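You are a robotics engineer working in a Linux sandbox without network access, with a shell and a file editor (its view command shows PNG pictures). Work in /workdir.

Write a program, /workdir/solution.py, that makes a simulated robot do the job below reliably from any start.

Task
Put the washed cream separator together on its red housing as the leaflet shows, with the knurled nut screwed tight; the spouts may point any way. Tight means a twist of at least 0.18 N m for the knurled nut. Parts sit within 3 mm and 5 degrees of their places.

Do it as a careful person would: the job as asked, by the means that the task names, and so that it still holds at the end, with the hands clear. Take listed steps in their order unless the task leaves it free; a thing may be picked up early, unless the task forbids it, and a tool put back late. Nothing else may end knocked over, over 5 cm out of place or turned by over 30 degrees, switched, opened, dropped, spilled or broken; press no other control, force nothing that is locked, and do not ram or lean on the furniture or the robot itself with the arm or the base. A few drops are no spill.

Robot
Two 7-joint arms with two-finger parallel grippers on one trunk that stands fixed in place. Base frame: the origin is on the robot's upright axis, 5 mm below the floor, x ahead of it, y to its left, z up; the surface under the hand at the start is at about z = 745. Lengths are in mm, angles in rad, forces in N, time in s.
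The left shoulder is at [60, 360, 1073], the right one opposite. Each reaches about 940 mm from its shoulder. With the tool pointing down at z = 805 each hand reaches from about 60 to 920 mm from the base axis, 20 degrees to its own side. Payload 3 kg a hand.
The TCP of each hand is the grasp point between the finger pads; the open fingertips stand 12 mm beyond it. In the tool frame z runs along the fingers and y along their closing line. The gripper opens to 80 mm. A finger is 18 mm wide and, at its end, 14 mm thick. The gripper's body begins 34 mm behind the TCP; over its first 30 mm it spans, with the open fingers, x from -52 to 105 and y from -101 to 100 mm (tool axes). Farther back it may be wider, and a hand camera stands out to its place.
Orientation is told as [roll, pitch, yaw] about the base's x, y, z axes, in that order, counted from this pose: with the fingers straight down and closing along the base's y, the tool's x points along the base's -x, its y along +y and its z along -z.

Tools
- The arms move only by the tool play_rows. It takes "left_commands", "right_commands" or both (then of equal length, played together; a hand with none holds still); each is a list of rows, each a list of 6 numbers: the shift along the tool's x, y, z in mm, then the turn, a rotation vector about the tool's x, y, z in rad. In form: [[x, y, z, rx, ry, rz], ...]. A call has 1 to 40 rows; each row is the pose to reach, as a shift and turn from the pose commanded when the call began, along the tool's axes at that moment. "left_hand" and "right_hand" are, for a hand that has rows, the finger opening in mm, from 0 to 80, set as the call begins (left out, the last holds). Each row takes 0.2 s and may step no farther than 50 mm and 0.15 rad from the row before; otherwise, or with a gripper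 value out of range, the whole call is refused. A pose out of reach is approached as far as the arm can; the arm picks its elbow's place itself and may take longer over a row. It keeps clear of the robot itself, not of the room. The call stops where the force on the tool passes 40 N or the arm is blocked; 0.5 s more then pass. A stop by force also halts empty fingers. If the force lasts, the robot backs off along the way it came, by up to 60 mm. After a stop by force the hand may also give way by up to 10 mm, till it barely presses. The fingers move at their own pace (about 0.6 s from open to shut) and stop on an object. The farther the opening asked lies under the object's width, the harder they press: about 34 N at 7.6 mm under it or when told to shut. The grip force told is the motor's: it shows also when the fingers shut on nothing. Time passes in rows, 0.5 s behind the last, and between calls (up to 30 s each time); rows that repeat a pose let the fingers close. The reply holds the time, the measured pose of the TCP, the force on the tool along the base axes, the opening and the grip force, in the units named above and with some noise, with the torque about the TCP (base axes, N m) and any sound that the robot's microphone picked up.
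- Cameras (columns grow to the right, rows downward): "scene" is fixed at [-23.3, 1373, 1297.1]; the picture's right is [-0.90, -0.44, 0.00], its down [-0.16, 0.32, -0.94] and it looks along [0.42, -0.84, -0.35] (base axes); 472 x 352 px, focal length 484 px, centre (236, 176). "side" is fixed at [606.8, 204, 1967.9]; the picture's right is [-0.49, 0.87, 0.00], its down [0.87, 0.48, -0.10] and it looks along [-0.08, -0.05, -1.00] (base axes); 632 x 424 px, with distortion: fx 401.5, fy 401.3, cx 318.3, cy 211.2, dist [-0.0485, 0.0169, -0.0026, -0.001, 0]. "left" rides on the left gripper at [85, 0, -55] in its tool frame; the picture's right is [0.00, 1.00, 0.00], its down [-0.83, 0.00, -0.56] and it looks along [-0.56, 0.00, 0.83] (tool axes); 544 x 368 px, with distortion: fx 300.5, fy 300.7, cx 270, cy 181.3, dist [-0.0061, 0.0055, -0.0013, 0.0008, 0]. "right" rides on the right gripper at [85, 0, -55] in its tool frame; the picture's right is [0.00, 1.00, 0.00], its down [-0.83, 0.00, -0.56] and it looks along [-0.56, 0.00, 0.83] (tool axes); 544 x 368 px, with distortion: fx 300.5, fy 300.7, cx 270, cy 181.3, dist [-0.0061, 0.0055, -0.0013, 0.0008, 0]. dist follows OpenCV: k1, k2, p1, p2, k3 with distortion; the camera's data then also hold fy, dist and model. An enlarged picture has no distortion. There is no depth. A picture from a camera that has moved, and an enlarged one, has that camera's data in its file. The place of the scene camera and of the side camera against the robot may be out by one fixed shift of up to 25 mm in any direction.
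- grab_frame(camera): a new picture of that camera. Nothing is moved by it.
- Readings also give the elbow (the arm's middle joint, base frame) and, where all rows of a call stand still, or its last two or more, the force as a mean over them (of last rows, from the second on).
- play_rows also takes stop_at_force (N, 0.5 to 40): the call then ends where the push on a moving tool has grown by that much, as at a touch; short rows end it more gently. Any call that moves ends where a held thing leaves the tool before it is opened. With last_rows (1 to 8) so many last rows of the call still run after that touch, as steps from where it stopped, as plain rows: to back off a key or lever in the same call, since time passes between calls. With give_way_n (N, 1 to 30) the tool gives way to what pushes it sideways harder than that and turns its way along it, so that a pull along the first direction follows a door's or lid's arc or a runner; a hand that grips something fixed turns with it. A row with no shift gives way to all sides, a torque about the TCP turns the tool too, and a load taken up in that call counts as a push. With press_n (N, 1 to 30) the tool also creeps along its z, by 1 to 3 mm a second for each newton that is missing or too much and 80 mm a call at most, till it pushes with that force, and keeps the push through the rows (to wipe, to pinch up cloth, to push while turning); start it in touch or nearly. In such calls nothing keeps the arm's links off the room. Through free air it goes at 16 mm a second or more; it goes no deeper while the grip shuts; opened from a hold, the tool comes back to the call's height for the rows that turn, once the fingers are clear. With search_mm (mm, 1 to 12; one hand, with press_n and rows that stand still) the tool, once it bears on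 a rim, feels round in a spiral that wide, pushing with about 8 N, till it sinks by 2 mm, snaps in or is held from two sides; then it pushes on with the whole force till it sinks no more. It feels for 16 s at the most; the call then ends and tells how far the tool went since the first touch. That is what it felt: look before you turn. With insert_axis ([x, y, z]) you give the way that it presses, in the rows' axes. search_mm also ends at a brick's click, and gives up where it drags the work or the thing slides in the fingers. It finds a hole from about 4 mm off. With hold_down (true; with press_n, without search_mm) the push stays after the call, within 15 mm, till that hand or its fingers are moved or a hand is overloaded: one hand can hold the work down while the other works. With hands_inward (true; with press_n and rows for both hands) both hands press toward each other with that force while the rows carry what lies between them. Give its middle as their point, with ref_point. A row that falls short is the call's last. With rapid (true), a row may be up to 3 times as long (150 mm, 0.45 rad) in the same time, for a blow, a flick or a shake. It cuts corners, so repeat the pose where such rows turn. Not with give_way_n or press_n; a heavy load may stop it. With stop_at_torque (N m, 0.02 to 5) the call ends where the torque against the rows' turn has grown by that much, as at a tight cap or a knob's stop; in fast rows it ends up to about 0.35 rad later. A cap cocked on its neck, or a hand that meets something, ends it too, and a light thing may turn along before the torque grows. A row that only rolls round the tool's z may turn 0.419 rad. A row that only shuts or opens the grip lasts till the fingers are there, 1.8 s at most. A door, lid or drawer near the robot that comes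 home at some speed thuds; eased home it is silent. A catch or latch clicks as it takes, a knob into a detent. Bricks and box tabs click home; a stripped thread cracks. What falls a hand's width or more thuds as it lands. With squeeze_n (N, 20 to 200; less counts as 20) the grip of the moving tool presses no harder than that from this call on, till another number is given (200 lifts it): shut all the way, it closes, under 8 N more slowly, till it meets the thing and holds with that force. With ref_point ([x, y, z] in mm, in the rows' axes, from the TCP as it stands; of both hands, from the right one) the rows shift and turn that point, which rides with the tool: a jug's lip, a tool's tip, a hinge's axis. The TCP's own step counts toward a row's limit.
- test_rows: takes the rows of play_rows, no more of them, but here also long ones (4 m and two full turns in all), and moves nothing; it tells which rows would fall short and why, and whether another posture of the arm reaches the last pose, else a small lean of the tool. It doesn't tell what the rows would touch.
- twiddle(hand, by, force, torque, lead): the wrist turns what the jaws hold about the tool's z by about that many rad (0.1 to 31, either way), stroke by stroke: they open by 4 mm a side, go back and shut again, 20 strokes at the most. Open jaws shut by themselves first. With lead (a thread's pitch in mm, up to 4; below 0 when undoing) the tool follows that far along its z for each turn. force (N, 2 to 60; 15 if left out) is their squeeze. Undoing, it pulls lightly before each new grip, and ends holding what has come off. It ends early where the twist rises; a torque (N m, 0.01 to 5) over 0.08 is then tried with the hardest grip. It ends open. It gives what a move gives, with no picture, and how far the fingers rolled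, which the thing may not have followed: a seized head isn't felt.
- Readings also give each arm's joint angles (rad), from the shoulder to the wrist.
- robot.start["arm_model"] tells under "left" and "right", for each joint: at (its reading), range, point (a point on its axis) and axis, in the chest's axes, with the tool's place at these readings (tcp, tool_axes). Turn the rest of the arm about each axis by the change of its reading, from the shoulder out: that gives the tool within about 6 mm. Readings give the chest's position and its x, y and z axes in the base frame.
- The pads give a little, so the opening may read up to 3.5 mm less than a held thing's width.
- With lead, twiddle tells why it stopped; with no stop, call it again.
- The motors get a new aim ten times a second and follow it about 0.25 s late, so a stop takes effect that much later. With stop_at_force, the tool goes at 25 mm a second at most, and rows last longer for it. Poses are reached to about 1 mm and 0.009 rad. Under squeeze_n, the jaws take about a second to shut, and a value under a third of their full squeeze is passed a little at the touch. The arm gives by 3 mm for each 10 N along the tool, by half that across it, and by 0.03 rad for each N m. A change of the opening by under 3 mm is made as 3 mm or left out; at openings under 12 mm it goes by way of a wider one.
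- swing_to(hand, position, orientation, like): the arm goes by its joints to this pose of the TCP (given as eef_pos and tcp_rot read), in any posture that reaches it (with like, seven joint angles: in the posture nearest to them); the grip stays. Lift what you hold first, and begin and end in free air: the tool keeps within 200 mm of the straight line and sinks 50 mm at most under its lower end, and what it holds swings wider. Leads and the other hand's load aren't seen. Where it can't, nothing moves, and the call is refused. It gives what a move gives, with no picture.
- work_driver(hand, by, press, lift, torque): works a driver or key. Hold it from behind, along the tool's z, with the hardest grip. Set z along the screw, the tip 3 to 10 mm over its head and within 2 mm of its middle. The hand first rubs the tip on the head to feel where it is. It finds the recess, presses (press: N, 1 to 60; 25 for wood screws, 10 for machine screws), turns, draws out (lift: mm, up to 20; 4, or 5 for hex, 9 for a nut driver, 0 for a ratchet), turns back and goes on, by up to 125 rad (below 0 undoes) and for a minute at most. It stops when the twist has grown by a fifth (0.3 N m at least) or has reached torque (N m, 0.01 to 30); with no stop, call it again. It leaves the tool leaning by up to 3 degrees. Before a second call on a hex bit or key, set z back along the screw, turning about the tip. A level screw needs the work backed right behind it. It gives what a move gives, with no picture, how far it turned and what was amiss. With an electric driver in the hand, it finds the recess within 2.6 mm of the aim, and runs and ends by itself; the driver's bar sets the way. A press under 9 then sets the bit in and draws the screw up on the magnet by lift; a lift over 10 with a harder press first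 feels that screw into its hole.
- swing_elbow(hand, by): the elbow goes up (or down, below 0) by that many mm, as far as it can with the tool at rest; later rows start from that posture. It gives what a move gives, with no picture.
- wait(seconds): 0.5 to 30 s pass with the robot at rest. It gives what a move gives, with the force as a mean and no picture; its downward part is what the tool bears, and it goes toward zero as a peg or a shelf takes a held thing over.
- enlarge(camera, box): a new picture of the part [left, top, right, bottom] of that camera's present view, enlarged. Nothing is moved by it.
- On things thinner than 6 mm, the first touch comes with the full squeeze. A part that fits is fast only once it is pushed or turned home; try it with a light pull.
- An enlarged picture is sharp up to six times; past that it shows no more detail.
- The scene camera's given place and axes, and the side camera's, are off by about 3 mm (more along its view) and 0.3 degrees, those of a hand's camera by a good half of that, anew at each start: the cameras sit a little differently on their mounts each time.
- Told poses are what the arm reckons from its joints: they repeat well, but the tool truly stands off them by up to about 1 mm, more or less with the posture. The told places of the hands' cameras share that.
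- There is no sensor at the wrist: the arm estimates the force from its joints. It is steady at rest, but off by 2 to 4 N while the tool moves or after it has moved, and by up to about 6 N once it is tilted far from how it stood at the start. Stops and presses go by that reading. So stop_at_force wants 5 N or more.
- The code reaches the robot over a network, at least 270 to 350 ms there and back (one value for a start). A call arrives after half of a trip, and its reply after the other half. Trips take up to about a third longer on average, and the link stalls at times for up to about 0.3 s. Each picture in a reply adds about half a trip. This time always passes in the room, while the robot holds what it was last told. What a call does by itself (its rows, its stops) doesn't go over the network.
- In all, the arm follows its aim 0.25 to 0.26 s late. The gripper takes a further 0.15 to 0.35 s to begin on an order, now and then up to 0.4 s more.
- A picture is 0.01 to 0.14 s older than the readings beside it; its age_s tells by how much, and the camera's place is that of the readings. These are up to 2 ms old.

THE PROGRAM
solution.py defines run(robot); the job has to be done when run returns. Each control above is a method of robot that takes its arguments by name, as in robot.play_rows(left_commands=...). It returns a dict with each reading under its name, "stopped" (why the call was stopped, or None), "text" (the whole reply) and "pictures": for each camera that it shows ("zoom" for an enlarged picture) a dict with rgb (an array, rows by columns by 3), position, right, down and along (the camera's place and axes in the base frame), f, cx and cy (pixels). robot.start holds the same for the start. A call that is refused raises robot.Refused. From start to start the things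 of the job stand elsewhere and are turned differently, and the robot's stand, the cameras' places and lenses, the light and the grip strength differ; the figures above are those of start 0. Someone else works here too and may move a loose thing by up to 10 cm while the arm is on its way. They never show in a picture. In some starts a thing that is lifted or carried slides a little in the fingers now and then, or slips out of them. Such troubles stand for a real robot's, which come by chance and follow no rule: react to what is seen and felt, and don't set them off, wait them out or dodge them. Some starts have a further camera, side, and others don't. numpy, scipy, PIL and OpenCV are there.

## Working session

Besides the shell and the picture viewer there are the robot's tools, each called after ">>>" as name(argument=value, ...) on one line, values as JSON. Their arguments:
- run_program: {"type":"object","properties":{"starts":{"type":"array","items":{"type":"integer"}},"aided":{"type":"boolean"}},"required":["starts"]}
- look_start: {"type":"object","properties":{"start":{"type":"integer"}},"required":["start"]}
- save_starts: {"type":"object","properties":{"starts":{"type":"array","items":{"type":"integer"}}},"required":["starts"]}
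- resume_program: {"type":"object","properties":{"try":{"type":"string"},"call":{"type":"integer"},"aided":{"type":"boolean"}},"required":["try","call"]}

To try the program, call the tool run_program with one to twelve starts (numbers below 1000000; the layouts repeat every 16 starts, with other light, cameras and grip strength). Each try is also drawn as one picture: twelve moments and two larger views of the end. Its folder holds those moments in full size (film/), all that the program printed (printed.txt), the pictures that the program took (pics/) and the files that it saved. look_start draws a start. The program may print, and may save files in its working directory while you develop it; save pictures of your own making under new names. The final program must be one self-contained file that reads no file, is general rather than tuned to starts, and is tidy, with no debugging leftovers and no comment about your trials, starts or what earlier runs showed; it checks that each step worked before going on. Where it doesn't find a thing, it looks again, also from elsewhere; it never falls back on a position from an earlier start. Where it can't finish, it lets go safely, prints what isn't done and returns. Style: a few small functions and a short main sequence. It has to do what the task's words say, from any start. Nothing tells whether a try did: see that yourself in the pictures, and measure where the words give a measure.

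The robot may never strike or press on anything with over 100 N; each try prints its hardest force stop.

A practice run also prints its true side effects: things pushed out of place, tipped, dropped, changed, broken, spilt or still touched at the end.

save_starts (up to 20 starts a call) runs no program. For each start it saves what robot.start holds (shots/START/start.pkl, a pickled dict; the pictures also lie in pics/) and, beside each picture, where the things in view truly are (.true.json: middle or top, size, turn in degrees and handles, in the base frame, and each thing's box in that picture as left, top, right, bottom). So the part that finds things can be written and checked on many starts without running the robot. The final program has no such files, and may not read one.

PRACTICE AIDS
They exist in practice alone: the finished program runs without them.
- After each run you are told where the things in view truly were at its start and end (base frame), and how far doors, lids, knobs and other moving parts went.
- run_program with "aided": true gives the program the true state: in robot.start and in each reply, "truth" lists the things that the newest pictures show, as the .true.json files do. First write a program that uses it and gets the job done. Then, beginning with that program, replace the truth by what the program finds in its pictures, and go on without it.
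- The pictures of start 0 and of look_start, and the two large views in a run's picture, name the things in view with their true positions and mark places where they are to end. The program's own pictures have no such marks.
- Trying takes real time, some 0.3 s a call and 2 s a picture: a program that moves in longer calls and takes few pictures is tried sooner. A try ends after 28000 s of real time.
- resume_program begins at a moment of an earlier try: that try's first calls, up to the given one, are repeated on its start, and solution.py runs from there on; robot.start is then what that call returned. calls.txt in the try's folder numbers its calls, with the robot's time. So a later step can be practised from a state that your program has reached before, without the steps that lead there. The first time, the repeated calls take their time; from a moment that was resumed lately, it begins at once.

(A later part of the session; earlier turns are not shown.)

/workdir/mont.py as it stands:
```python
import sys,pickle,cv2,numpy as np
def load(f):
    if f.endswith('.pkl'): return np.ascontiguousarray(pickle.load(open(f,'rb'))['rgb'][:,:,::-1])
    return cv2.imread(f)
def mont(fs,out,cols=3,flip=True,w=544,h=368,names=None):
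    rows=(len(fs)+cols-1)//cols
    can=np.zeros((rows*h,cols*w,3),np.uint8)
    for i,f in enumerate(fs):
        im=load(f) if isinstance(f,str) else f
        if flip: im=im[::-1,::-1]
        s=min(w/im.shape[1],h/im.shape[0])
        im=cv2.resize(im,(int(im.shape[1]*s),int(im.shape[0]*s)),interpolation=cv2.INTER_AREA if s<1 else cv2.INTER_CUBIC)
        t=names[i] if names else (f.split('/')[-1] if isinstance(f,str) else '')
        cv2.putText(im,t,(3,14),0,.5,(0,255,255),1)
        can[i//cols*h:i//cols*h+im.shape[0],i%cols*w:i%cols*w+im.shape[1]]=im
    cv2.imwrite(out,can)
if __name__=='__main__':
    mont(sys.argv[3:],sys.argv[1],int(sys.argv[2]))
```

>>> run_program(starts=[520,521,522,523,524,525,526,527,528,529,530,531])

```text
start 520: the program ran to its end; ended at 876 s after 494 calls; force stops 0; side effects: none; picture: runs/063_start520/film.png
truly, at the start (base frame, mm): bowl base middle [579.0, 104.0, 792.0], turned 9.0 degrees; rubber ring middle [828.0, 237.0, 763.0], turned -103.0 degrees; cone disc middle [537.0, -24.0, 758.0], turned 154.0 degrees; cone disc middle [507.0, -128.0, 758.0], turned -34.0 degrees; cone disc middle [560.0, -232.0, 758.0], turned -75.0 degrees; cone disc middle [568.0, -364.0, 758.0], turned 51.0 degrees; necked disc middle [626.0, 13.0, 765.0], turned -108.0 degrees; bowl hood middle [504.0, 553.0, 780.0], turned -6.0 degrees; skim milk spout middle [825.0, -39.0, 767.0], turned 15.0 degrees; cream spout middle [762.0, -259.0, 771.0], turned 78.0 degrees; float chamber middle [566.0, 295.0, 770.0], turned -97.0 degrees; float middle [519.0, 439.0, 763.0], turned -31.0 degrees; milk tank middle [806.0, 511.0, 808.0], turned 14.0 degrees; knurled nut middle [635.0, -135.0, 755.0], turned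 -87.0 degrees; ring rest middle [828.0, 237.0, 755.0], turned -13.0 degrees
truly, at the end (base frame, mm): bowl base middle [719.0, 104.0, 885.0], turned 168.0 degrees; rubber ring middle [719.0, 104.0, 850.0], turned 20.0 degrees; cone disc middle [719.0, 104.0, 860.0], turned -32.0 degrees; cone disc middle [720.0, 104.0, 866.0], turned 131.0 degrees; cone disc middle [720.0, 104.0, 878.0], turned -122.0 degrees; necked disc middle [719.0, 104.0, 891.0], turned 38.0 degrees; bowl hood middle [719.0, 104.0, 883.0], turned 103.0 degrees; skim milk spout middle [763.0, 105.0, 875.0], turned 0.0 degrees; cream spout middle [738.0, 144.0, 909.0], turned 65.0 degrees; float chamber middle [720.0, 105.0, 946.0], turned -125.0 degrees; float middle [720.0, 105.0, 949.0], turned -61.0 degrees; milk tank middle [721.0, 105.0, 1020.0], turned -17.0 degrees
skim milk spout: the skim milk spout is no longer where it was
The separator is put together.

start 521: the program ran to its end; ended at 851 s after 478 calls; force stops 0; side effects: none; picture: runs/063_start521/film.png
truly, at the start (base frame, mm): bowl base middle [540.0, 42.0, 790.0], turned 59.0 degrees; rubber ring middle [822.0, 66.0, 761.0], turned -80.0 degrees; cone disc middle [559.0, -182.0, 757.0], turned 167.0 degrees; cone disc middle [586.0, -90.0, 757.0], turned -20.0 degrees; cone disc middle [459.0, -241.0, 757.0], turned -38.0 degrees; cone disc middle [466.0, -492.0, 757.0], turned 57.0 degrees; necked disc middle [793.0, -91.0, 764.0], turned -58.0 degrees; bowl hood middle [615.0, 463.0, 778.0], turned -161.0 degrees; skim milk spout middle [742.0, -252.0, 766.0], turned -97.0 degrees; cream spout middle [625.0, -346.0, 770.0], turned 83.0 degrees; float chamber middle [584.0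, 177.0, 769.0], turned -93.0 degrees; float middle [557.0, 305.0, 762.0], turned 80.0 degrees; milk tank middle [821.0, 413.0, 806.0], turned 6.0 degrees; knurled nut middle [529.0, -324.0, 753.0], turned 19.0 degrees
truly, at the end (base frame, mm): bowl base middle [691.0, -5.0, 883.0], turned -34.0 degrees; rubber ring middle [691.0, -5.0, 848.0], turned 146.0 degrees; cone disc middle [691.0, -4.0, 865.0], turned 78.0 degrees; cone disc middle [691.0, -5.0, 859.0], turned -126.0 degrees; cone disc middle [691.0, -5.0, 871.0], turned -121.0 degrees; cone disc middle [692.0, -5.0, 877.0], turned 9.0 degrees; necked disc middle [692.0, -5.0, 890.0], turned 130.0 degrees; bowl hood middle [691.0, -5.0, 882.0], turned 63.0 degrees; skim milk spout middle [688.0, -49.0, 874.0], turned -94.0 degrees; cream spout middle [722.0, 26.0, 908.0], turned 46.0 degrees; float chamber middle [692.0, -6.0, 945.0], turned -118.0 degrees; float middle [691.0, -5.0, 948.0], turned 57.0 degrees; milk tank middle [692.0, -6.0, 1018.0], turned -27.0 degrees
The separator is put together.

start 522: the program ran to its end; ended at 938 s after 520 calls; force stops 0; side effects: none; picture: runs/063_start522/film.png
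truly, at the start (base frame, mm): bowl base middle [534.0, -18.0, 791.0], turned 111.0 degrees; rubber ring middle [824.0, 100.0, 762.0], turned -63.0 degrees; cone disc middle [697.0, 110.0, 758.0], turned -58.0 degrees; cone disc middle [551.0, -159.0, 758.0], turned 119.0 degrees; cone disc middle [531.0, -349.0, 758.0], turned -66.0 degrees; cone disc middle [553.0, -528.0, 758.0], turned 109.0 degrees; necked disc middle [641.0, -272.0, 765.0], turned 140.0 degrees; bowl hood middle [652.0, 439.0, 780.0], turned -103.0 degrees; skim milk spout middle [789.0, -266.0, 767.0], turned -81.0 degrees; cream spout middle [757.0, -546.0, 771.0], turned -112.0 degrees; float chamber middle [563.0, 110.0, 770.0], turned -91.0 degrees; float middle [621.0, 253.0, 763.0], turned -163.0 degrees; milk tank middle [894.0, 345.0, 807.0], turned -168.0 degrees; knurled nut middle [641.0, -156.0, 754.0], turned -164.0 degrees
truly, at the end (base frame, mm): bowl base middle [715.0, -59.0, 884.0], turned -6.0 degrees; rubber ring middle [715.0, -58.0, 849.0], turned 149.0 degrees; cone disc middle [715.0, -58.0, 860.0], turned -154.0 degrees; cone disc middle [715.0, -58.0, 866.0], turned 17.0 degrees; cone disc middle [715.0, -59.0, 872.0], turned -149.0 degrees; cone disc middle [715.0, -58.0, 878.0], turned 49.0 degrees; necked disc middle [715.0, -59.0, 891.0], turned 46.0 degrees; bowl hood middle [715.0, -58.0, 883.0], turned 109.0 degrees; skim milk spout middle [749.0, -86.0, 875.0], turned -38.0 degrees; cream spout middle [702.0, -101.0, 909.0], turned -106.0 degrees; float chamber middle [714.0, -59.0, 946.0], turned -86.0 degrees; float middle [714.0, -58.0, 949.0], turned 175.0 degrees; milk tank middle [714.0, -59.0, 1019.0], turned 146.0 degrees; knurled nut middle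 [715.0, -59.0, 920.0], turned 50.0 degrees
cream spout: stopped in row 13 (right hand): the held thing left the tool; the commanded pose is now the measured one
The separator is put together.

start 523: the program ran to its end; ended at 922 s after 504 calls; force stops 0; side effects: none; picture: runs/063_start523/film.png
truly, at the start (base frame, mm): bowl base middle [558.0, 50.0, 784.0], turned -82.0 degrees; rubber ring middle [848.0, 176.0, 755.0], turned -115.0 degrees; cone disc middle [585.0, -102.0, 750.0], turned -119.0 degrees; cone disc middle [590.0, -189.0, 750.0], turned -81.0 degrees; cone disc middle [607.0, -281.0, 750.0], turned 92.0 degrees; cone disc middle [639.0, -441.0, 750.0], turned -100.0 degrees; necked disc middle [687.0, -112.0, 757.0], turned -138.0 degrees; bowl hood middle [589.0, 475.0, 772.0], turned -44.0 degrees; skim milk spout middle [843.0, -171.0, 759.0], turned -92.0 degrees; cream spout middle [813.0, -426.0, 763.0], turned 166.0 degrees; float chamber middle [670.0, 229.0, 762.0], turned -41.0 degrees; float middle [531.0, 224.0, 755.0], turned -145.0 degrees; milk tank middle [815.0, 500.0, 800.0], turned 155.0 degrees; knurled nut middle [715.0, -229.0, 747.0], turned -133.0 degrees
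truly, at the end (base frame, mm): bowl base middle [755.0, 38.0, 877.0], turned 47.0 degrees; rubber ring middle [755.0, 38.0, 842.0], turned -24.0 degrees; cone disc middle [755.0, 38.0, 852.0], turned 21.0 degrees; cone disc middle [755.0, 38.0, 858.0], turned 60.0 degrees; cone disc middle [756.0, 38.0, 864.0], turned -122.0 degrees; cone disc middle [756.0, 38.0, 870.0], turned 62.0 degrees; necked disc middle [756.0, 38.0, 883.0], turned -5.0 degrees; bowl hood middle [755.0, 38.0, 875.0], turned 42.0 degrees; skim milk spout middle [783.0, 5.0, 867.0], turned -50.0 degrees; cream spout middle [713.0, 23.0, 901.0], turned -159.0 degrees; float chamber middle [755.0, 38.0, 938.0], turned -53.0 degrees; float middle [755.0, 38.0, 941.0], turned -153.0 degrees; milk tank middle [755.0, 38.0, 1012.0], turned 104.0 degrees; knurled nut middle [755.0, 38.0, 912.0], turned 37.0 degrees
cone disc: the cone disc is no longer where it was
The separator is put together.

start 524: the program ran to its end; ended at 471 s after 231 calls; force stops 0; side effects: none; picture: runs/063_start524/film.png
truly, at the start (base frame, mm): bowl base middle [604.0, -1.0, 783.0], turned -164.0 degrees; rubber ring middle [819.0, 109.0, 754.0], turned -107.0 degrees; cone disc middle [556.0, -173.0, 750.0], turned 96.0 degrees; cone disc middle [593.0, -286.0, 750.0], turned 95.0 degrees; cone disc middle [586.0, -478.0, 750.0], turned -61.0 degrees; cone disc middle [609.0, -362.0, 750.0], turned -84.0 degrees; necked disc middle [703.0, -223.0, 757.0], turned 7.0 degrees; bowl hood middle [518.0, 404.0, 772.0], turned 81.0 degrees; skim milk spout middle [876.0, -137.0, 759.0], turned 100.0 degrees; cream spout middle [761.0, -410.0, 763.0], turned 103.0 degrees; float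 chamber middle [559.0, 128.0, 762.0], turned 6.0 degrees; float middle [550.0, 301.0, 755.0], turned 151.0 degrees; milk tank middle [773.0, 365.0, 799.0], turned -77.0 degrees; knurled nut middle [885.0, -324.0, 746.0], turned 85.0 degrees
truly, at the end (base frame, mm): bowl base middle [746.0, -14.0, 876.0], turned -170.0 degrees; rubber ring middle [746.0, -14.0, 841.0], turned -104.0 degrees; cone disc middle [747.0, -14.0, 852.0], turned 101.0 degrees; cone disc middle [746.0, -14.0, 858.0], turned 114.0 degrees; cone disc middle [746.0, -13.0, 864.0], turned -57.0 degrees; necked disc middle [703.0, -223.0, 757.0], turned 7.0 degrees; bowl hood middle [518.0, 404.0, 772.0], turned 81.0 degrees; skim milk spout middle [876.0, -137.0, 759.0], turned 100.0 degrees; cream spout middle [761.0, -410.0, 763.0], turned 103.0 degrees; float chamber middle [559.0, 128.0, 762.0], turned 6.0 degrees; float middle [550.0, 301.0, 755.0], turned 151.0 degrees; milk tank middle [773.0, 365.0, 799.0], turned -77.0 degrees; knurled nut middle [885.0, -324.0, 746.0], turned 85.0 degrees
cone disc: stopped in row 5 (right hand): the held thing left the tool; the commanded pose is now the measured one
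cone disc: it is nowhere to be seen standing on the table
Stopped: the cone disc could not be put in its place. Not put on: cone disc, necked disc, bowl hood, knurled nut, skim milk spout, cream spout, float chamber, float, milk tank

start 525: the program ran to its end; ended at 833 s after 476 calls; force stops 0; side effects: none; picture: runs/063_start525/film.png
truly, at the start (base frame, mm): bowl base middle [386.0, 10.0, 782.0], turned 9.0 degrees; rubber ring middle [695.0, 125.0, 754.0], turned -86.0 degrees; cone disc middle [347.0, -158.0, 749.0], turned 18.0 degrees; cone disc middle [362.0, -255.0, 749.0], turned 104.0 degrees; cone disc middle [387.0, -350.0, 749.0], turned -95.0 degrees; cone disc middle [356.0, -427.0, 749.0], turned -96.0 degrees; necked disc middle [457.0, -175.0, 756.0], turned 10.0 degrees; bowl hood middle [472.0, 483.0, 771.0], turned -102.0 degrees; skim milk spout middle [644.0, -266.0, 758.0], turned -91.0 degrees; cream spout middle [502.0, -336.0, 762.0], turned 91.0 degrees; float chamber middle [397.0, 185.0, 761.0], turned 114.0 degrees; float middle [478.0, 386.0, 754.0], turned 0.0 degrees; milk tank middle [680.0, 341.0, 798.0], turned 81.0 degrees; knurled nut middle [611.0, -110.0, 745.0], turned 51.0 degrees; leaflet middle [893.0, -288.0, 872.0], turned -93.0 degrees; ring rest middle [695.0, 125.0, 745.0], turned 4.0 degrees
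truly, at the end (base frame, mm): bowl base middle [532.0, -9.0, 875.0], turned -140.0 degrees; rubber ring middle [532.0, -8.0, 841.0], turned 92.0 degrees; cone disc middle [532.0, -8.0, 851.0], turned -131.0 degrees; cone disc middle [532.0, -8.0, 857.0], turned -30.0 degrees; cone disc middle [532.0, -8.0, 863.0], turned 148.0 degrees; cone disc middle [532.0, -8.0, 869.0], turned 163.0 degrees; necked disc middle [532.0, -8.0, 882.0], turned -129.0 degrees; bowl hood middle [532.0, -8.0, 874.0], turned 52.0 degrees; skim milk spout middle [537.0, -52.0, 866.0], turned -82.0 degrees; cream spout middle [487.0, -3.0, 900.0], turned 173.0 degrees; float chamber middle [531.0, -9.0, 937.0], turned 90.0 degrees; float middle [531.0, -8.0, 940.0], turned -42.0 degrees; milk tank middle [532.0, -9.0, 1010.0], turned 44.0 degrees; knurled nut middle [532.0, -9.0, 911.0], turned 179.0 degrees
The separator is put together.

start 526: the program ran to its end; ended at 884 s after 481 calls; force stops 0; side effects: none; picture: runs/063_start526/film.png
truly, at the start (base frame, mm): bowl base middle [380.0, -204.0, 788.0], turned 90.0 degrees; rubber ring middle [721.0, -52.0, 759.0], turned -72.0 degrees; cone disc middle [493.0, -333.0, 755.0], turned -26.0 degrees; cone disc middle [478.0, -712.0, 755.0], turned 66.0 degrees; cone disc middle [388.0, -528.0, 755.0], turned 94.0 degrees; cone disc middle [437.0, -615.0, 755.0], turned 138.0 degrees; necked disc middle [632.0, -111.0, 762.0], turned 5.0 degrees; skim milk spout middle [642.0, -389.0, 764.0], turned -83.0 degrees; cream spout middle [550.0, -507.0, 768.0], turned 97.0 degrees; float chamber middle [360.0, -38.0, 767.0], turned -81.0 degrees; float middle [292.0, 353.0, 760.0], turned 73.0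 degrees; milk tank middle [610.0, 220.0, 804.0], turned -16.0 degrees; knurled nut middle [720.0, -196.0, 751.0], turned 178.0 degrees; ring rest middle [721.0, -52.0, 751.0], turned 18.0 degrees
truly, at the end (base frame, mm): bowl base middle [535.0, -161.0, 881.0], turned -134.0 degrees; rubber ring middle [536.0, -161.0, 846.0], turned 65.0 degrees; cone disc middle [536.0, -161.0, 857.0], turned 104.0 degrees; cone disc middle [535.0, -161.0, 875.0], turned -93.0 degrees; cone disc middle [535.0, -162.0, 863.0], turned -76.0 degrees; cone disc middle [536.0, -162.0, 869.0], turned -56.0 degrees; necked disc middle [536.0, -161.0, 888.0], turned -116.0 degrees; skim milk spout middle [572.0, -185.0, 872.0], turned -34.0 degrees; cream spout middle [498.0, -183.0, 906.0], turned -148.0 degrees; float chamber middle [535.0, -160.0, 943.0], turned -89.0 degrees; float middle [535.0, -161.0, 946.0], turned 28.0 degrees; milk tank middle [535.0, -160.0, 1016.0], turned -51.0 degrees; knurled nut middle [535.0, -161.0, 917.0], turned -73.0 degrees
The separator is put together.

start 527: the program ran to its end; ended at 1174 s after 648 calls; force stops 0; side effects: none; picture: runs/063_start527/film.png
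truly, at the start (base frame, mm): bowl base middle [570.0, 71.0, 774.0], turned 137.0 degrees; rubber ring middle [875.0, 243.0, 745.0], turned -94.0 degrees; cone disc middle [607.0, -68.0, 740.0], turned 139.0 degrees; cone disc middle [588.0, -183.0, 740.0], turned -74.0 degrees; cone disc middle [670.0, -310.0, 740.0], turned -72.0 degrees; cone disc middle [644.0, -443.0, 740.0], turned -167.0 degrees; necked disc middle [687.0, -156.0, 747.0], turned -123.0 degrees; bowl hood middle [541.0, 356.0, 762.0], turned 123.0 degrees; skim milk spout middle [875.0, -192.0, 749.0], turned -84.0 degrees; cream spout middle [782.0, -310.0, 753.0], turned 96.0 degrees; float chamber middle [707.0, 176.0, 752.0], turned 128.0 degrees; float middle [534.0, 470.0, 745.0], turned 8.0 degrees; milk tank middle [775.0, 455.0, 790.0], turned -128.0 degrees; knurled nut middle [781.0, -176.0, 737.0], turned -84.0 degrees
truly, at the end (base frame, mm): bowl base middle [770.0, 38.0, 867.0], turned -89.0 degrees; rubber ring middle [770.0, 38.0, 832.0], turned 32.0 degrees; cone disc middle [770.0, 37.0, 842.0], turned -125.0 degrees; cone disc middle [770.0, 37.0, 848.0], turned 91.0 degrees; cone disc middle [769.0, 38.0, 854.0], turned 84.0 degrees; cone disc middle [769.0, 37.0, 860.0], turned 0.0 degrees; necked disc middle [769.0, 37.0, 873.0], turned 20.0 degrees; bowl hood middle [770.0, 37.0, 865.0], turned -133.0 degrees; skim milk spout middle [803.0, 8.0, 857.0], turned -41.0 degrees; cream spout middle [730.0, 19.0, 891.0], turned -156.0 degrees; float chamber middle [770.0, 37.0, 928.0], turned 172.0 degrees; float middle [770.0, 37.0, 931.0], turned -30.0 degrees; milk tank middle [770.0, 37.0, 1002.0], turned -175.0 degrees; knurled nut middle [770.0, 38.0, 903.0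], turned 49.0 degrees
cone disc: stopped in row 9 (left hand): the held thing left the tool; the commanded pose is now the measured one
cone disc: the cone disc is no longer where it was
cream spout: stopped in row 6 (right hand): the held thing left the tool; the commanded pose is now the measured one
cream spout: stopped in row 9 (right hand): the held thing left the tool; the commanded pose is now the measured one
float chamber: stopped in row 4 (left hand): the held thing left the tool; the commanded pose is now the measured one
float chamber: stopped in row 5 (left hand): the held thing left the tool; the commanded pose is now the measured one
float chamber: stopped in row 8 (left hand): the held thing left the tool; the commanded pose is now the measured one
The separator is put together.

start 528: the program ran to its end; ended at 882 s after 489 calls; force stops 0; side effects: none; picture: runs/063_start528/film.png
truly, at the start (base frame, mm): bowl base middle [355.0, 213.0, 788.0], turned -92.0 degrees; rubber ring middle [713.0, 275.0, 759.0], turned -90.0 degrees; cone disc middle [417.0, 93.0, 754.0], turned 5.0 degrees; cone disc middle [545.0, -368.0, 754.0], turned 120.0 degrees; cone disc middle [365.0, -117.0, 754.0], turned -76.0 degrees; cone disc middle [359.0, -216.0, 754.0], turned -20.0 degrees; necked disc middle [374.0, -8.0, 761.0], turned 154.0 degrees; bowl hood middle [348.0, 665.0, 776.0], turned 97.0 degrees; skim milk spout middle [646.0, -44.0, 763.0], turned -87.0 degrees; cream spout middle [540.0, -139.0, 767.0], turned 94.0 degrees; float chamber middle [441.0, 362.0, 766.0], turned -64.0 degrees; float middle [455.0, 516.0, 759.0], turned 28.0 degrees; milk tank middle [715.0, 556.0, 804.0], turned 108.0 degrees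; knurled nut middle [544.0, 51.0, 751.0], turned -90.0 degrees; ring rest middle [713.0, 275.0, 751.0], turned 0.0 degrees; leaflet middle [856.0, -161.0, 877.0], turned -96.0 degrees
truly, at the end (base frame, mm): bowl base middle [552.0, 189.0, 881.0], turned 52.0 degrees; rubber ring middle [552.0, 189.0, 846.0], turned 52.0 degrees; cone disc middle [552.0, 189.0, 856.0], turned 138.0 degrees; cone disc middle [553.0, 189.0, 874.0], turned -56.0 degrees; cone disc middle [552.0, 189.0, 862.0], turned 68.0 degrees; necked disc middle [553.0, 189.0, 887.0], turned -70.0 degrees; bowl hood middle [553.0, 189.0, 879.0], turned 167.0 degrees; skim milk spout middle [567.0, 149.0, 871.0], turned -70.0 degrees; cream spout middle [509.0, 191.0, 905.0], turned 179.0 degrees; float chamber middle [553.0, 190.0, 942.0], turned -98.0 degrees; float middle [553.0, 189.0, 945.0], turned -12.0 degrees; milk tank middle [553.0, 190.0, 1016.0], turned 73.0 degrees; knurled nut middle [552.0, 189.0, 916.0], turned -47.0 degrees
The separator is put together.

start 529: the program ran to its end; ended at 968 s after 546 calls; force stops 1, the hardest at 47 N; side effects: none; picture: runs/063_start529/film.png
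truly, at the start (base frame, mm): bowl base middle [305.0, 0.0, 786.0], turned -92.0 degrees; rubber ring middle [689.0, 98.0, 757.0], turned -109.0 degrees; cone disc middle [400.0, -112.0, 753.0], turned 55.0 degrees; cone disc middle [288.0, -156.0, 753.0], turned -45.0 degrees; cone disc middle [335.0, -322.0, 753.0], turned -84.0 degrees; cone disc middle [342.0, -448.0, 753.0], turned -12.0 degrees; necked disc middle [574.0, -74.0, 760.0], turned 95.0 degrees; bowl hood middle [292.0, 378.0, 775.0], turned 102.0 degrees; skim milk spout middle [539.0, -226.0, 762.0], turned -92.0 degrees; cream spout middle [512.0, -446.0, 766.0], turned 149.0 degrees; float chamber middle [292.0, 175.0, 765.0], turned 29.0 degrees; float middle [301.0, 478.0, 758.0], turned -28.0 degrees; milk tank middle [501.0, 400.0, 802.0], turned -95.0 degrees; knurled nut middle [363.0, -221.0, 749.0], turned -106.0 degrees; leaflet middle [769.0, -288.0, 876.0], turned -94.0 degrees; ring rest middle [689.0, 98.0, 749.0], turned -19.0 degrees
truly, at the end (base frame, mm): bowl base middle [469.0, 15.0, 879.0], turned 83.0 degrees; rubber ring middle [469.0, 16.0, 844.0], turned 61.0 degrees; cone disc middle [469.0, 15.0, 855.0], turned -138.0 degrees; cone disc middle [469.0, 15.0, 861.0], turned 147.0 degrees; cone disc middle [469.0, 15.0, 867.0], turned 136.0 degrees; cone disc middle [469.0, 15.0, 873.0], turned -116.0 degrees; necked disc middle [468.0, 15.0, 886.0], turned -130.0 degrees; skim milk spout middle [484.0, -26.0, 870.0], turned -70.0 degrees; cream spout middle [425.0, 8.0, 904.0], turned -170.0 degrees; float chamber middle [469.0, 16.0, 941.0], turned 57.0 degrees; float middle [468.0, 17.0, 944.0], turned -66.0 degrees; milk tank middle [469.0, 17.0, 1014.0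], turned -153.0 degrees; knurled nut middle [469.0, 15.0, 915.0], turned 71.0 degrees
float: the left hand fell short
The separator is put together.

start 530: the program ran to its end; ended at 904 s after 499 calls; force stops 0; side effects: none; picture: runs/063_start530/film.png
truly, at the start (base frame, mm): bowl base middle [503.0, 69.0, 785.0], turned -79.0 degrees; rubber ring middle [869.0, 189.0, 756.0], turned -71.0 degrees; cone disc middle [541.0, -50.0, 752.0], turned 166.0 degrees; cone disc middle [588.0, -463.0, 752.0], turned -43.0 degrees; cone disc middle [502.0, -234.0, 752.0], turned 172.0 degrees; cone disc middle [555.0, -322.0, 752.0], turned -77.0 degrees; necked disc middle [620.0, -160.0, 759.0], turned -143.0 degrees; bowl hood middle [476.0, 429.0, 774.0], turned -35.0 degrees; skim milk spout middle [795.0, -111.0, 761.0], turned -63.0 degrees; cream spout middle [735.0, -373.0, 765.0], turned -102.0 degrees; float chamber middle [596.0, 266.0, 764.0], turned -111.0 degrees; float middle [433.0, 189.0, 757.0], turned -23.0 degrees; milk tank middle [809.0, 481.0, 801.0], turned -82.0 degrees; knurled nut middle [656.0, -33.0, 748.0], turned 35.0 degrees; ring rest middle [869.0, 189.0, 748.0], turned 19.0 degrees
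truly, at the end (base frame, mm): bowl base middle [677.0, 95.0, 878.0], turned -167.0 degrees; rubber ring middle [677.0, 95.0, 843.0], turned 137.0 degrees; cone disc middle [677.0, 95.0, 854.0], turned 71.0 degrees; cone disc middle [677.0, 95.0, 872.0], turned -94.0 degrees; cone disc middle [677.0, 95.0, 860.0], turned 94.0 degrees; cone disc middle [677.0, 95.0, 866.0], turned -143.0 degrees; necked disc middle [677.0, 95.0, 885.0], turned 135.0 degrees; bowl hood middle [677.0, 96.0, 877.0], turned -167.0 degrees; skim milk spout middle [712.0, 70.0, 869.0], turned -35.0 degrees; cream spout middle [693.0, 55.0, 903.0], turned -68.0 degrees; float chamber middle [677.0, 96.0, 940.0], turned -138.0 degrees; float middle [676.0, 96.0, 943.0], turned -22.0 degrees; milk tank middle [676.0, 96.0, 1013.0], turned -114.0 degrees; knurled nut middle [677.0, 95.0, 914.0], turned -89.0 degrees
knurled nut: the knurled nut is no longer where it was
The separator is put together.

start 531: the program ran to its end; ended at 845 s after 491 calls; force stops 0; side effects: none; picture: runs/063_start531/film.png
truly, at the start (base frame, mm): bowl base middle [567.0, -136.0, 774.0], turned 31.0 degrees; rubber ring middle [828.0, -7.0, 746.0], turned -67.0 degrees; cone disc middle [582.0, -300.0, 741.0], turned -2.0 degrees; cone disc middle [477.0, -238.0, 741.0], turned 27.0 degrees; cone disc middle [495.0, -459.0, 741.0], turned -164.0 degrees; cone disc middle [484.0, -623.0, 741.0], turned -79.0 degrees; necked disc middle [682.0, -293.0, 748.0], turned -164.0 degrees; bowl hood middle [605.0, 297.0, 763.0], turned -81.0 degrees; skim milk spout middle [788.0, -402.0, 750.0], turned -96.0 degrees; cream spout middle [668.0, -458.0, 754.0], turned 86.0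 degrees; float chamber middle [565.0, 29.0, 753.0], turned -176.0 degrees; float middle [633.0, 174.0, 746.0], turned -76.0 degrees; milk tank middle [869.0, 254.0, 790.0], turned -64.0 degrees; knurled nut middle [564.0, -554.0, 737.0], turned 160.0 degrees
truly, at the end (base frame, mm): bowl base middle [717.0, -114.0, 867.0], turned -67.0 degrees; rubber ring middle [717.0, -115.0, 833.0], turned -99.0 degrees; cone disc middle [718.0, -114.0, 843.0], turned -83.0 degrees; cone disc middle [717.0, -114.0, 849.0], turned -63.0 degrees; cone disc middle [717.0, -114.0, 855.0], turned 135.0 degrees; cone disc middle [718.0, -114.0, 861.0], turned -120.0 degrees; necked disc middle [718.0, -114.0, 874.0], turned 86.0 degrees; bowl hood middle [717.0, -114.0, 866.0], turned 158.0 degrees; skim milk spout middle [716.0, -158.0, 858.0], turned -90.0 degrees; cream spout middle [737.0, -76.0, 892.0], turned 63.0 degrees; float chamber middle [717.0, -116.0, 929.0], turned -164.0 degrees; float middle [717.0, -115.0, 932.0], turned -98.0 degrees; milk tank middle [716.0, -116.0, 1002.0], turned -76.0 degrees; knurled nut middle [717.0, -114.0, 903.0], turned 66.0 degrees
The separator is put together.
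```

```bash
cd /workdir && python3 - <<'E'
from mont import *
import glob
fs=sorted(glob.glob('runs/062_start514/pics/*_zoom.png'))
calls=[l.split() for l in open('runs/062_start514/calls.txt') if 'enlarge' in l]
sel=[(f,c[1]) for f,c in zip(fs,calls) if 725<float(c[1])<800][:16]
mont([s[0] for s in sel],'pics/m1.png',4,w=340,h=230,names=[s[1] for s in sel])
E
```

```text
(no output)
```

View /workdir/pics/m1.png

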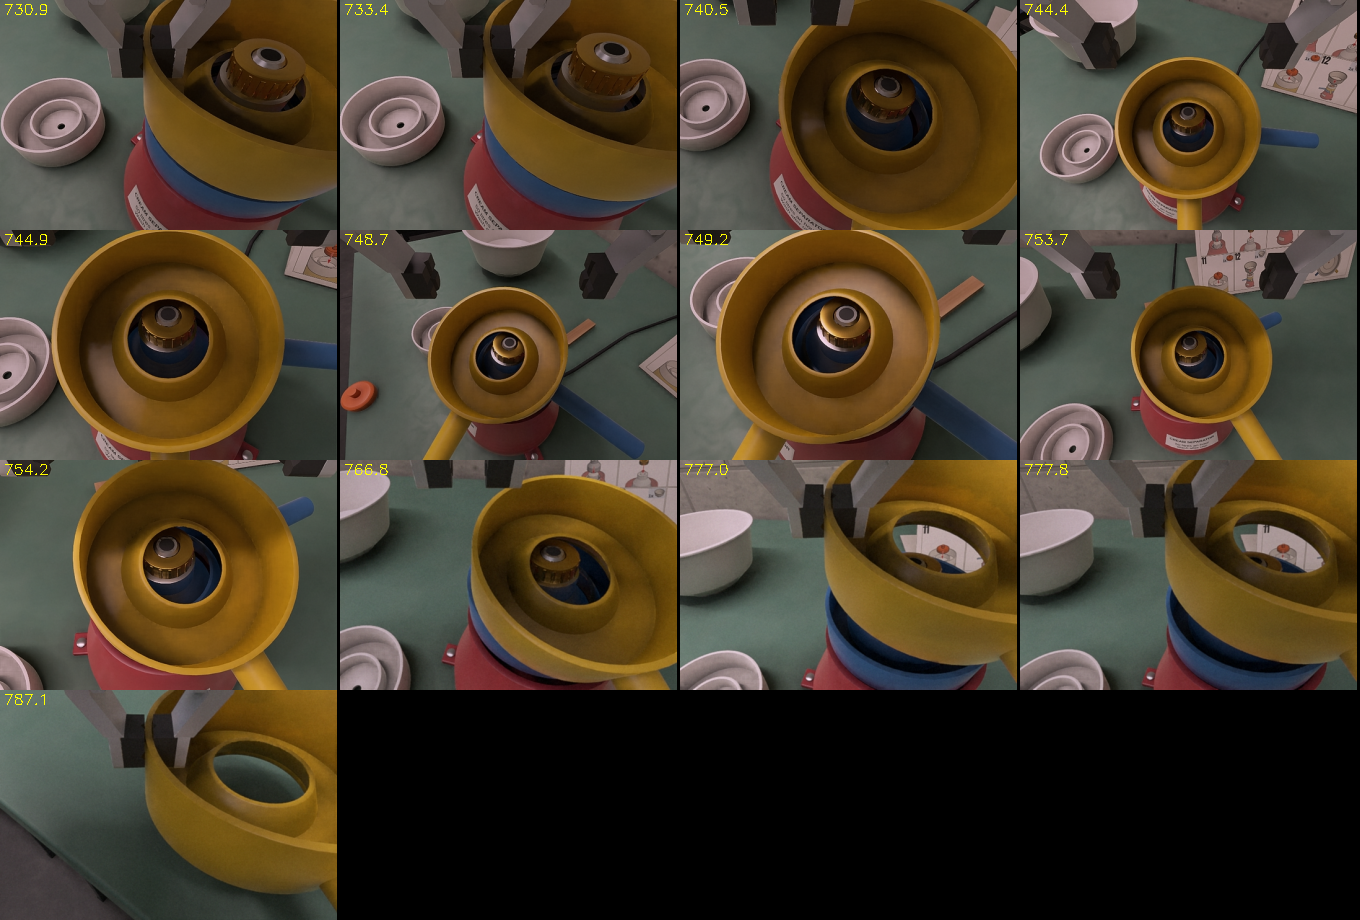

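View /workdir/runs/063_start524/film.png

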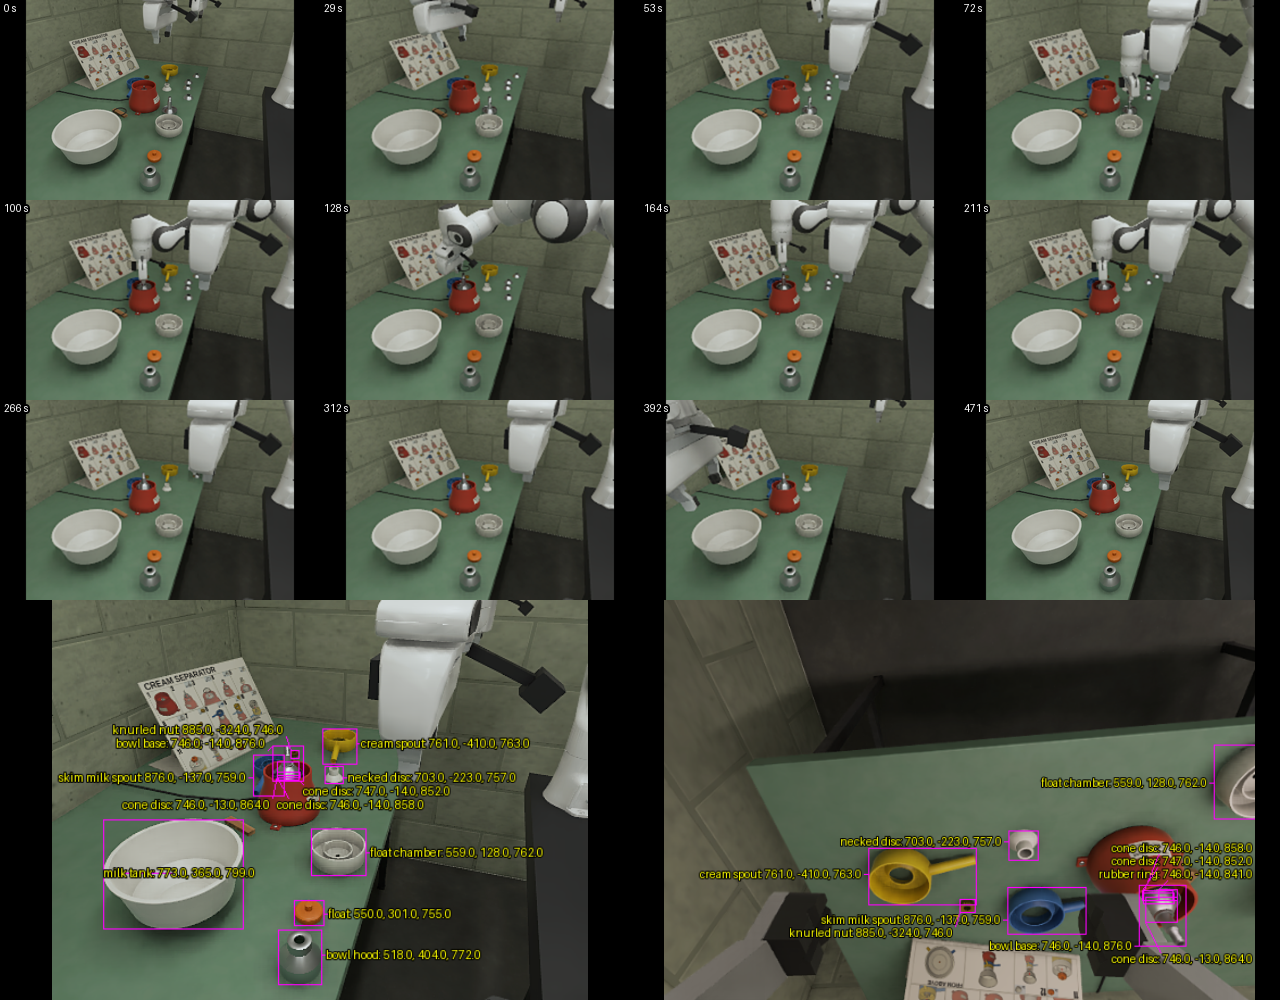

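```bash
cd /workdir && ls && wc solution.py && ls runs/063_start524 && tail -40 runs/063_start524/printed.txt && ls runs/063_start524/pics | tail -30
```

```text
base.py
dev.py
drops.py
e1.py
e2.py
e3.py
exp1.py
exp2.py
exp3.py
exp4.py
exp5.py
exp6.py
exp7.py
exp8.py
exp_common.py
exp_state.py
hooks.py
lg.sh
log.txt
meas.py
meas2.py
meas3.py
mk.sh
mont.py
o0
o1
old
pics
r1.py
r2.py
r3.py
r4.py
r5.py
r9.py
refine.py
resume.py
runs
shots
sm.sh
solution.py
src
st1.py
st2.py
start0
stress.py
sub.py
sv.py
t1.py
t10.py
t11.py
t12.py
t13.py
t14.py
t15.py
t16.py
t17.py
t18.py
t19.py
t2.py
t20.py
t21.py
t3.py
t4.py
t5.py
t6.py
t7.py
t8.py
t9.py
truth.py
 1407  8190 65583 solution.py
calls.txt
film
film.png
pics
printed.txt
solution.py
cone disc: stopped in row 5 (right hand): the held thing left the tool; the commanded pose is now the measured one
cone disc: it is nowhere to be seen standing on the table
Stopped: the cone disc could not be put in its place. Not put on: cone disc, necked disc, bowl hood, knurled nut, skim milk spout, cream spout, float chamber, float, milk tank
242_zoom.json
242_zoom.png
244_zoom.json
244_zoom.png
248_zoom.json
248_zoom.png
251_zoom.json
251_zoom.png
252_zoom.json
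252_zoom.png
253_zoom.json
253_zoom.png
254_zoom.json
254_zoom.png
256_zoom.json
256_zoom.png
257_zoom.json
257_zoom.png
260_zoom.json
260_zoom.png
261_zoom.json
261_zoom.png
262_zoom.json
262_zoom.png
264_zoom.json
264_zoom.png
265_zoom.json
265_zoom.png
270_zoom.json
270_zoom.png
```

```bash
cd /workdir && grep -n "" runs/063_start524/calls.txt | cut -c1-200 | sed -n 130,230p; ls runs/063_start524/pics | grep png | tr '\n' ' '; ls runs/063_start524/film; cat mont.py
```

```text
130:130 240.4 s play_rows
131:131 241.7 s play_rows
132:132 242.9 s play_rows
133:133 248.2 s play_rows
134:134 249.2 s play_rows
135:135 249.5 s enlarge
136:136 251.6 s play_rows
137:137 253.5 s play_rows
138:138 253.8 s enlarge
139:139 255.7 s play_rows
140:140 260.0 s play_rows
141:141 260.4 s enlarge
142:142 262.2 s play_rows
143:143 263.4 s play_rows
144:144 264.6 s play_rows
145:145 265.9 s play_rows
146:146 267.7 s play_rows
147:147 269.6 s play_rows
148:148 271.7 s play_rows
149:149 272.0 s enlarge
150:150 277.8 s play_rows
151:151 279.6 s play_rows
152:152 281.4 s play_rows
153:153 283.2 s play_rows
154:154 284.8 s play_rows
155:155 285.2 s enlarge
156:156 285.7 s enlarge
157:157 289.8 s play_rows
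158:158 290.1 s enlarge
159:159 290.6 s enlarge
160:160 295.5 s play_rows
161:161 295.8 s enlarge
162:162 296.3 s enlarge
163:163 300.6 s play_rows
164:164 300.9 s enlarge
165:165 303.1 s enlarge
166:166 305.7 s enlarge
167:167 306.9 s enlarge
168:168 312.0 s play_rows
169:169 313.9 s swing_to
170:170 316.3 s play_rows
171:171 316.6 s enlarge
172:172 321.0 s play_rows
173:173 321.3 s enlarge
174:174 325.4 s play_rows
175:175 327.9 s swing_to
176:176 329.5 s play_rows
177:177 329.9 s enlarge
178:178 334.3 s play_rows
179:179 334.6 s enlarge
180:180 336.9 s enlarge
181:181 342.4 s enlarge
182:182 343.6 s enlarge
183:183 345.6 s enlarge
184:184 349.9 s play_rows
185:185 350.3 s enlarge
186:186 352.5 s enlarge
187:187 353.9 s enlarge
188:188 358.0 s play_rows
189:189 358.4 s enlarge
190:190 360.7 s enlarge
191:191 364.2 s enlarge
192:192 369.9 s enlarge
193:193 371.1 s enlarge
194:194 375.0 s play_rows
195:195 376.9 s swing_to
196:196 380.0 s play_rows
197:197 380.4 s enlarge
198:198 382.8 s enlarge
199:199 388.8 s play_rows
200:200 389.2 s enlarge
201:201 391.6 s enlarge
202:202 395.3 s play_rows
203:203 395.6 s enlarge
204:204 397.8 s enlarge
205:205 402.4 s play_rows
206:206 402.8 s enlarge
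207:207 407.2 s play_rows
208:208 408.9 s swing_to
209:209 410.8 s play_rows
210:210 411.2 s enlarge
211:211 415.5 s play_rows
212:212 415.8 s enlarge
213:213 418.1 s enlarge
214:214 422.2 s enlarge
215:215 427.6 s enlarge
216:216 431.2 s play_rows
217:217 431.6 s enlarge
218:218 433.8 s enlarge
219:219 438.3 s play_rows
220:220 438.6 s enlarge
221:221 440.8 s enlarge
222:222 444.1 s enlarge
223:223 452.1 s play_rows
224:224 452.4 s enlarge
225:225 454.7 s enlarge
226:226 459.8 s play_rows
227:227 461.6 s swing_to
228:228 464.4 s play_rows
229:229 464.7 s enlarge
230:230 468.7 s play_rows
000_left.png 000_right.png 000_scene.png 000_side.png 003_zoom.png 007_zoom.png 009_zoom.png 010_zoom.png 012_zoom.png 013_zoom.png 014_zoom.png 017_zoom.png 018_zoom.png 019_zoom.png 020_zoom.png 021_zoom.png 027_zoom.png 028_zoom.png 029_zoom.png 030_zoom.png 031_zoom.png 033_zoom.png 034_zoom.png 035_zoom.png 037_zoom.png 039_zoom.png 041_zoom.png 042_zoom.png 044_zoom.png 047_zoom.png 049_zoom.png 059_zoom.png 062_zoom.png 069_zoom.png 073_zoom.png 079_zoom.png 086_zoom.png 089_zoom.png 093_zoom.png 096_zoom.png 102_zoom.png 108_zoom.png 111_zoom.png 118_zoom.png 121_zoom.png 125_zoom.png 131_zoom.png 134_zoom.png 138_zoom.png 142_zoom.png 145_zoom.png 154_zoom.png 157_zoom.png 164_zoom.png 168_zoom.png 171_zoom.png 180_zoom.png 187_zoom.png 188_zoom.png 190_zoom.png 191_zoom.png 193_zoom.png 194_zoom.png 197_zoom.png 198_zoom.png 199_zoom.png 200_zoom.png 205_zoom.png 207_zoom.png 212_zoom.png 214_zoom.png 215_zoom.png 216_zoom.png 217_zoom.png 218_zoom.png 221_zoom.png 222_zoom.png 223_zoom.png 225_zoom.png 226_zoom.png 227_zoom.png 228_zoom.png 230_zoom.png 234_zoom.png 235_zoom.png 237_zoom.png 238_zoom.png 241_zoom.png 242_zoom.png 244_zoom.png 248_zoom.png 251_zoom.png 252_zoom.png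 253_zoom.png 254_zoom.png 256_zoom.png 257_zoom.png 260_zoom.png 261_zoom.png 262_zoom.png 264_zoom.png 265_zoom.png 270_zoom.png 00_0s.png
01_29s.png
02_53s.png
03_72s.png
04_100s.png
05_128s.png
06_164s.png
07_211s.png
08_266s.png
09_312s.png
10_392s.png
11_471s.png
import sys,pickle,cv2,numpy as np
def load(f):
    if f.endswith('.pkl'): return np.ascontiguousarray(pickle.load(open(f,'rb'))['rgb'][:,:,::-1])
    return cv2.imread(f)
def mont(fs,out,cols=3,flip=True,w=544,h=368,names=None):
    rows=(len(fs)+cols-1)//cols
    can=np.zeros((rows*h,cols*w,3),np.uint8)
    for i,f in enumerate(fs):
        im=load(f) if isinstance(f,str) else f
        if flip: im=im[::-1,::-1]
        s=min(w/im.shape[1],h/im.shape[0])
        im=cv2.resize(im,(int(im.shape[1]*s),int(im.shape[0]*s)),interpolation=cv2.INTER_AREA if s<1 else cv2.INTER_CUBIC)
        t=names[i] if names else (f.split('/')[-1] if isinstance(f,str) else '')
        cv2.putText(im,t,(3,14),0,.5,(0,255,255),1)
        can[i//cols*h:i//cols*h+im.shape[0],i%cols*w:i%cols*w+im.shape[1]]=im
    cv2.imwrite(out,can)
if __name__=='__main__':
    mont(sys.argv[3:],sys.argv[1],int(sys.argv[2]))
```

```bash
cd /workdir && cmp solution.py runs/063_start524/solution.py && echo same; grep -n -i -E "open\(|truth|pickle|imwrite|\.save\(|start [0-9]|trial|debug" solution.py; sed -n 1,60p solution.py; tail -70 solution.py
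```

```text
same
329:        trials = RNG.multivariate_normal(mean, covariance, count)
330:        steps = trials * spread
333:        cost = np.minimum(misses, reach).mean(1) + 0.01 * (trials ** 2).sum(1)
334:        best = trials[np.argsort(cost)[:30]]
"""Assemble the cream separator on its red housing, in the leaflet's order.

Every part is a solid of revolution. The hand cameras find it by fitting its circular
edges: on the table, again in the fingers, and once more on its seat.
Poses are 4 x 4 matrices in the base frame (mm); a part's origin is the middle of its foot.
"""
from collections import Counter
from contextlib import suppress
from dataclasses import dataclass, replace
from functools import cached_property, lru_cache
from itertools import combinations, product

import cv2
import numpy as np
from scipy.spatial.transform import Rotation

RNG = np.random.default_rng(0)


class Trouble(Exception):
    """A step did not work."""


# ---------------------------------------------------------------- poses

def pose(place=(0, 0, 0), turn=(0, 0, 0)):
    matrix = np.eye(4)
    matrix[:3, :3], matrix[:3, 3] = Rotation.from_rotvec(turn).as_matrix(), place
    return matrix


def apply(matrix, points):
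    return np.asarray(points) @ matrix[:3, :3].T + matrix[:3, 3]


def raised(matrix, by):
    return pose((0, 0, by)) @ matrix


def turn_of(matrix):
    return Rotation.from_matrix(matrix[:3, :3]).as_rotvec()


def yaw_of(matrix):
    return np.arctan2(-matrix[0, 1], matrix[1, 1])


def turned(matrix, by):
    """The pose turned on the spot about the upright."""
    return pose(matrix[:3, 3], (0, 0, by)) @ pose(-matrix[:3, 3]) @ matrix


def tilt_of(matrix):
    return np.arccos(np.clip(matrix[2, 2], -1, 1))


def unit(vectors):
    return vectors / np.maximum(np.linalg.norm(vectors, axis=-1, keepdims=True), 1e-9)


            return
        bench.stack.pop()


def look_again(bench, hand, place):
    """After trouble at a place: free the hands and see how things stand there."""
    free_hands(bench)
    if apart(place, bench.rim.at) < 170:
        clear_stack(bench, hand)
    if bench.steps:
        bench.scan((max(place[0, 3] - 100, 250), place[1, 3]))


def fetch(bench, part, height):
    """Bring the nearest such part on, or first set it the right way up."""
    things = [thing for thing in bench.loose if thing.kind is part]
    thing = min(things, key=lambda thing: apart(thing.at, bench.rim.at))
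    bench.loose.remove(thing)
    if thing.part is part:
        bring(bench, thing, height)
    else:
        hand_over(bench, pick_up(bench, thing), part)
        free_hands(bench)


def install(bench):
    """Try the next step till the stack has grown by its part, or has had to be taken down further."""
    (part, height), level, mishap = bench.steps[0], len(bench.stack), None
    for bench.tries in range(10):
        try:
            if mishap:
                look_again(bench, *mishap)
                mishap = None
            if len(bench.stack) == level:
                if not bench.search([part]):
                    print(f"{part.name}: it is nowhere to be seen standing on the table")
                    break
                fetch(bench, part, height)
            if len(bench.stack) != level:
                return
        except Trouble as trouble:
            print(f"{part.name}: {trouble}")
            hand = max(bench.hands, key=lambda hand: hand.reply["time_s"])
            mishap = mishap or (hand, hand.pose)
    raise Trouble(f"the {part.name} could not be put in its place")


def assemble(bench):
    for _ in range(3 * len(STEPS)):
        part, _ = bench.steps[0]
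        install(bench)
        if part is NUT:
            screw_tight(bench)
        if not bench.steps:
            return
    raise Trouble("the parts do not stay on their seats")


def run(robot):
    bench = Bench(robot)
    try:
        survey(bench)
        assemble(bench)
        print("The separator is put together.")
    except (Trouble, robot.Refused) as trouble:
        print(f"Stopped: {trouble}. Not put on:", ", ".join(part.name for part, _ in bench.steps))
    with suppress(Trouble, robot.Refused):
        free_hands(bench)
        for hand in bench.hands:
            bench.park(hand)
```

```bash
cd /workdir && P=runs/063_start524/pics && python mont.py pics/m2.png 3 $P/157_zoom.png $P/164_zoom.png $P/168_zoom.png $P/171_zoom.png $P/180_zoom.png $P/187_zoom.png $P/190_zoom.png $P/197_zoom.png $P/205_zoom.png && ls shots | head -40
```

```text
0
1
10
11
12
13
14
15
16
17
18
19
2
20
21
22
23
24
25
26
27
28
29
3
30
31
32
4
48
5
6
64
7
8
80
9
```

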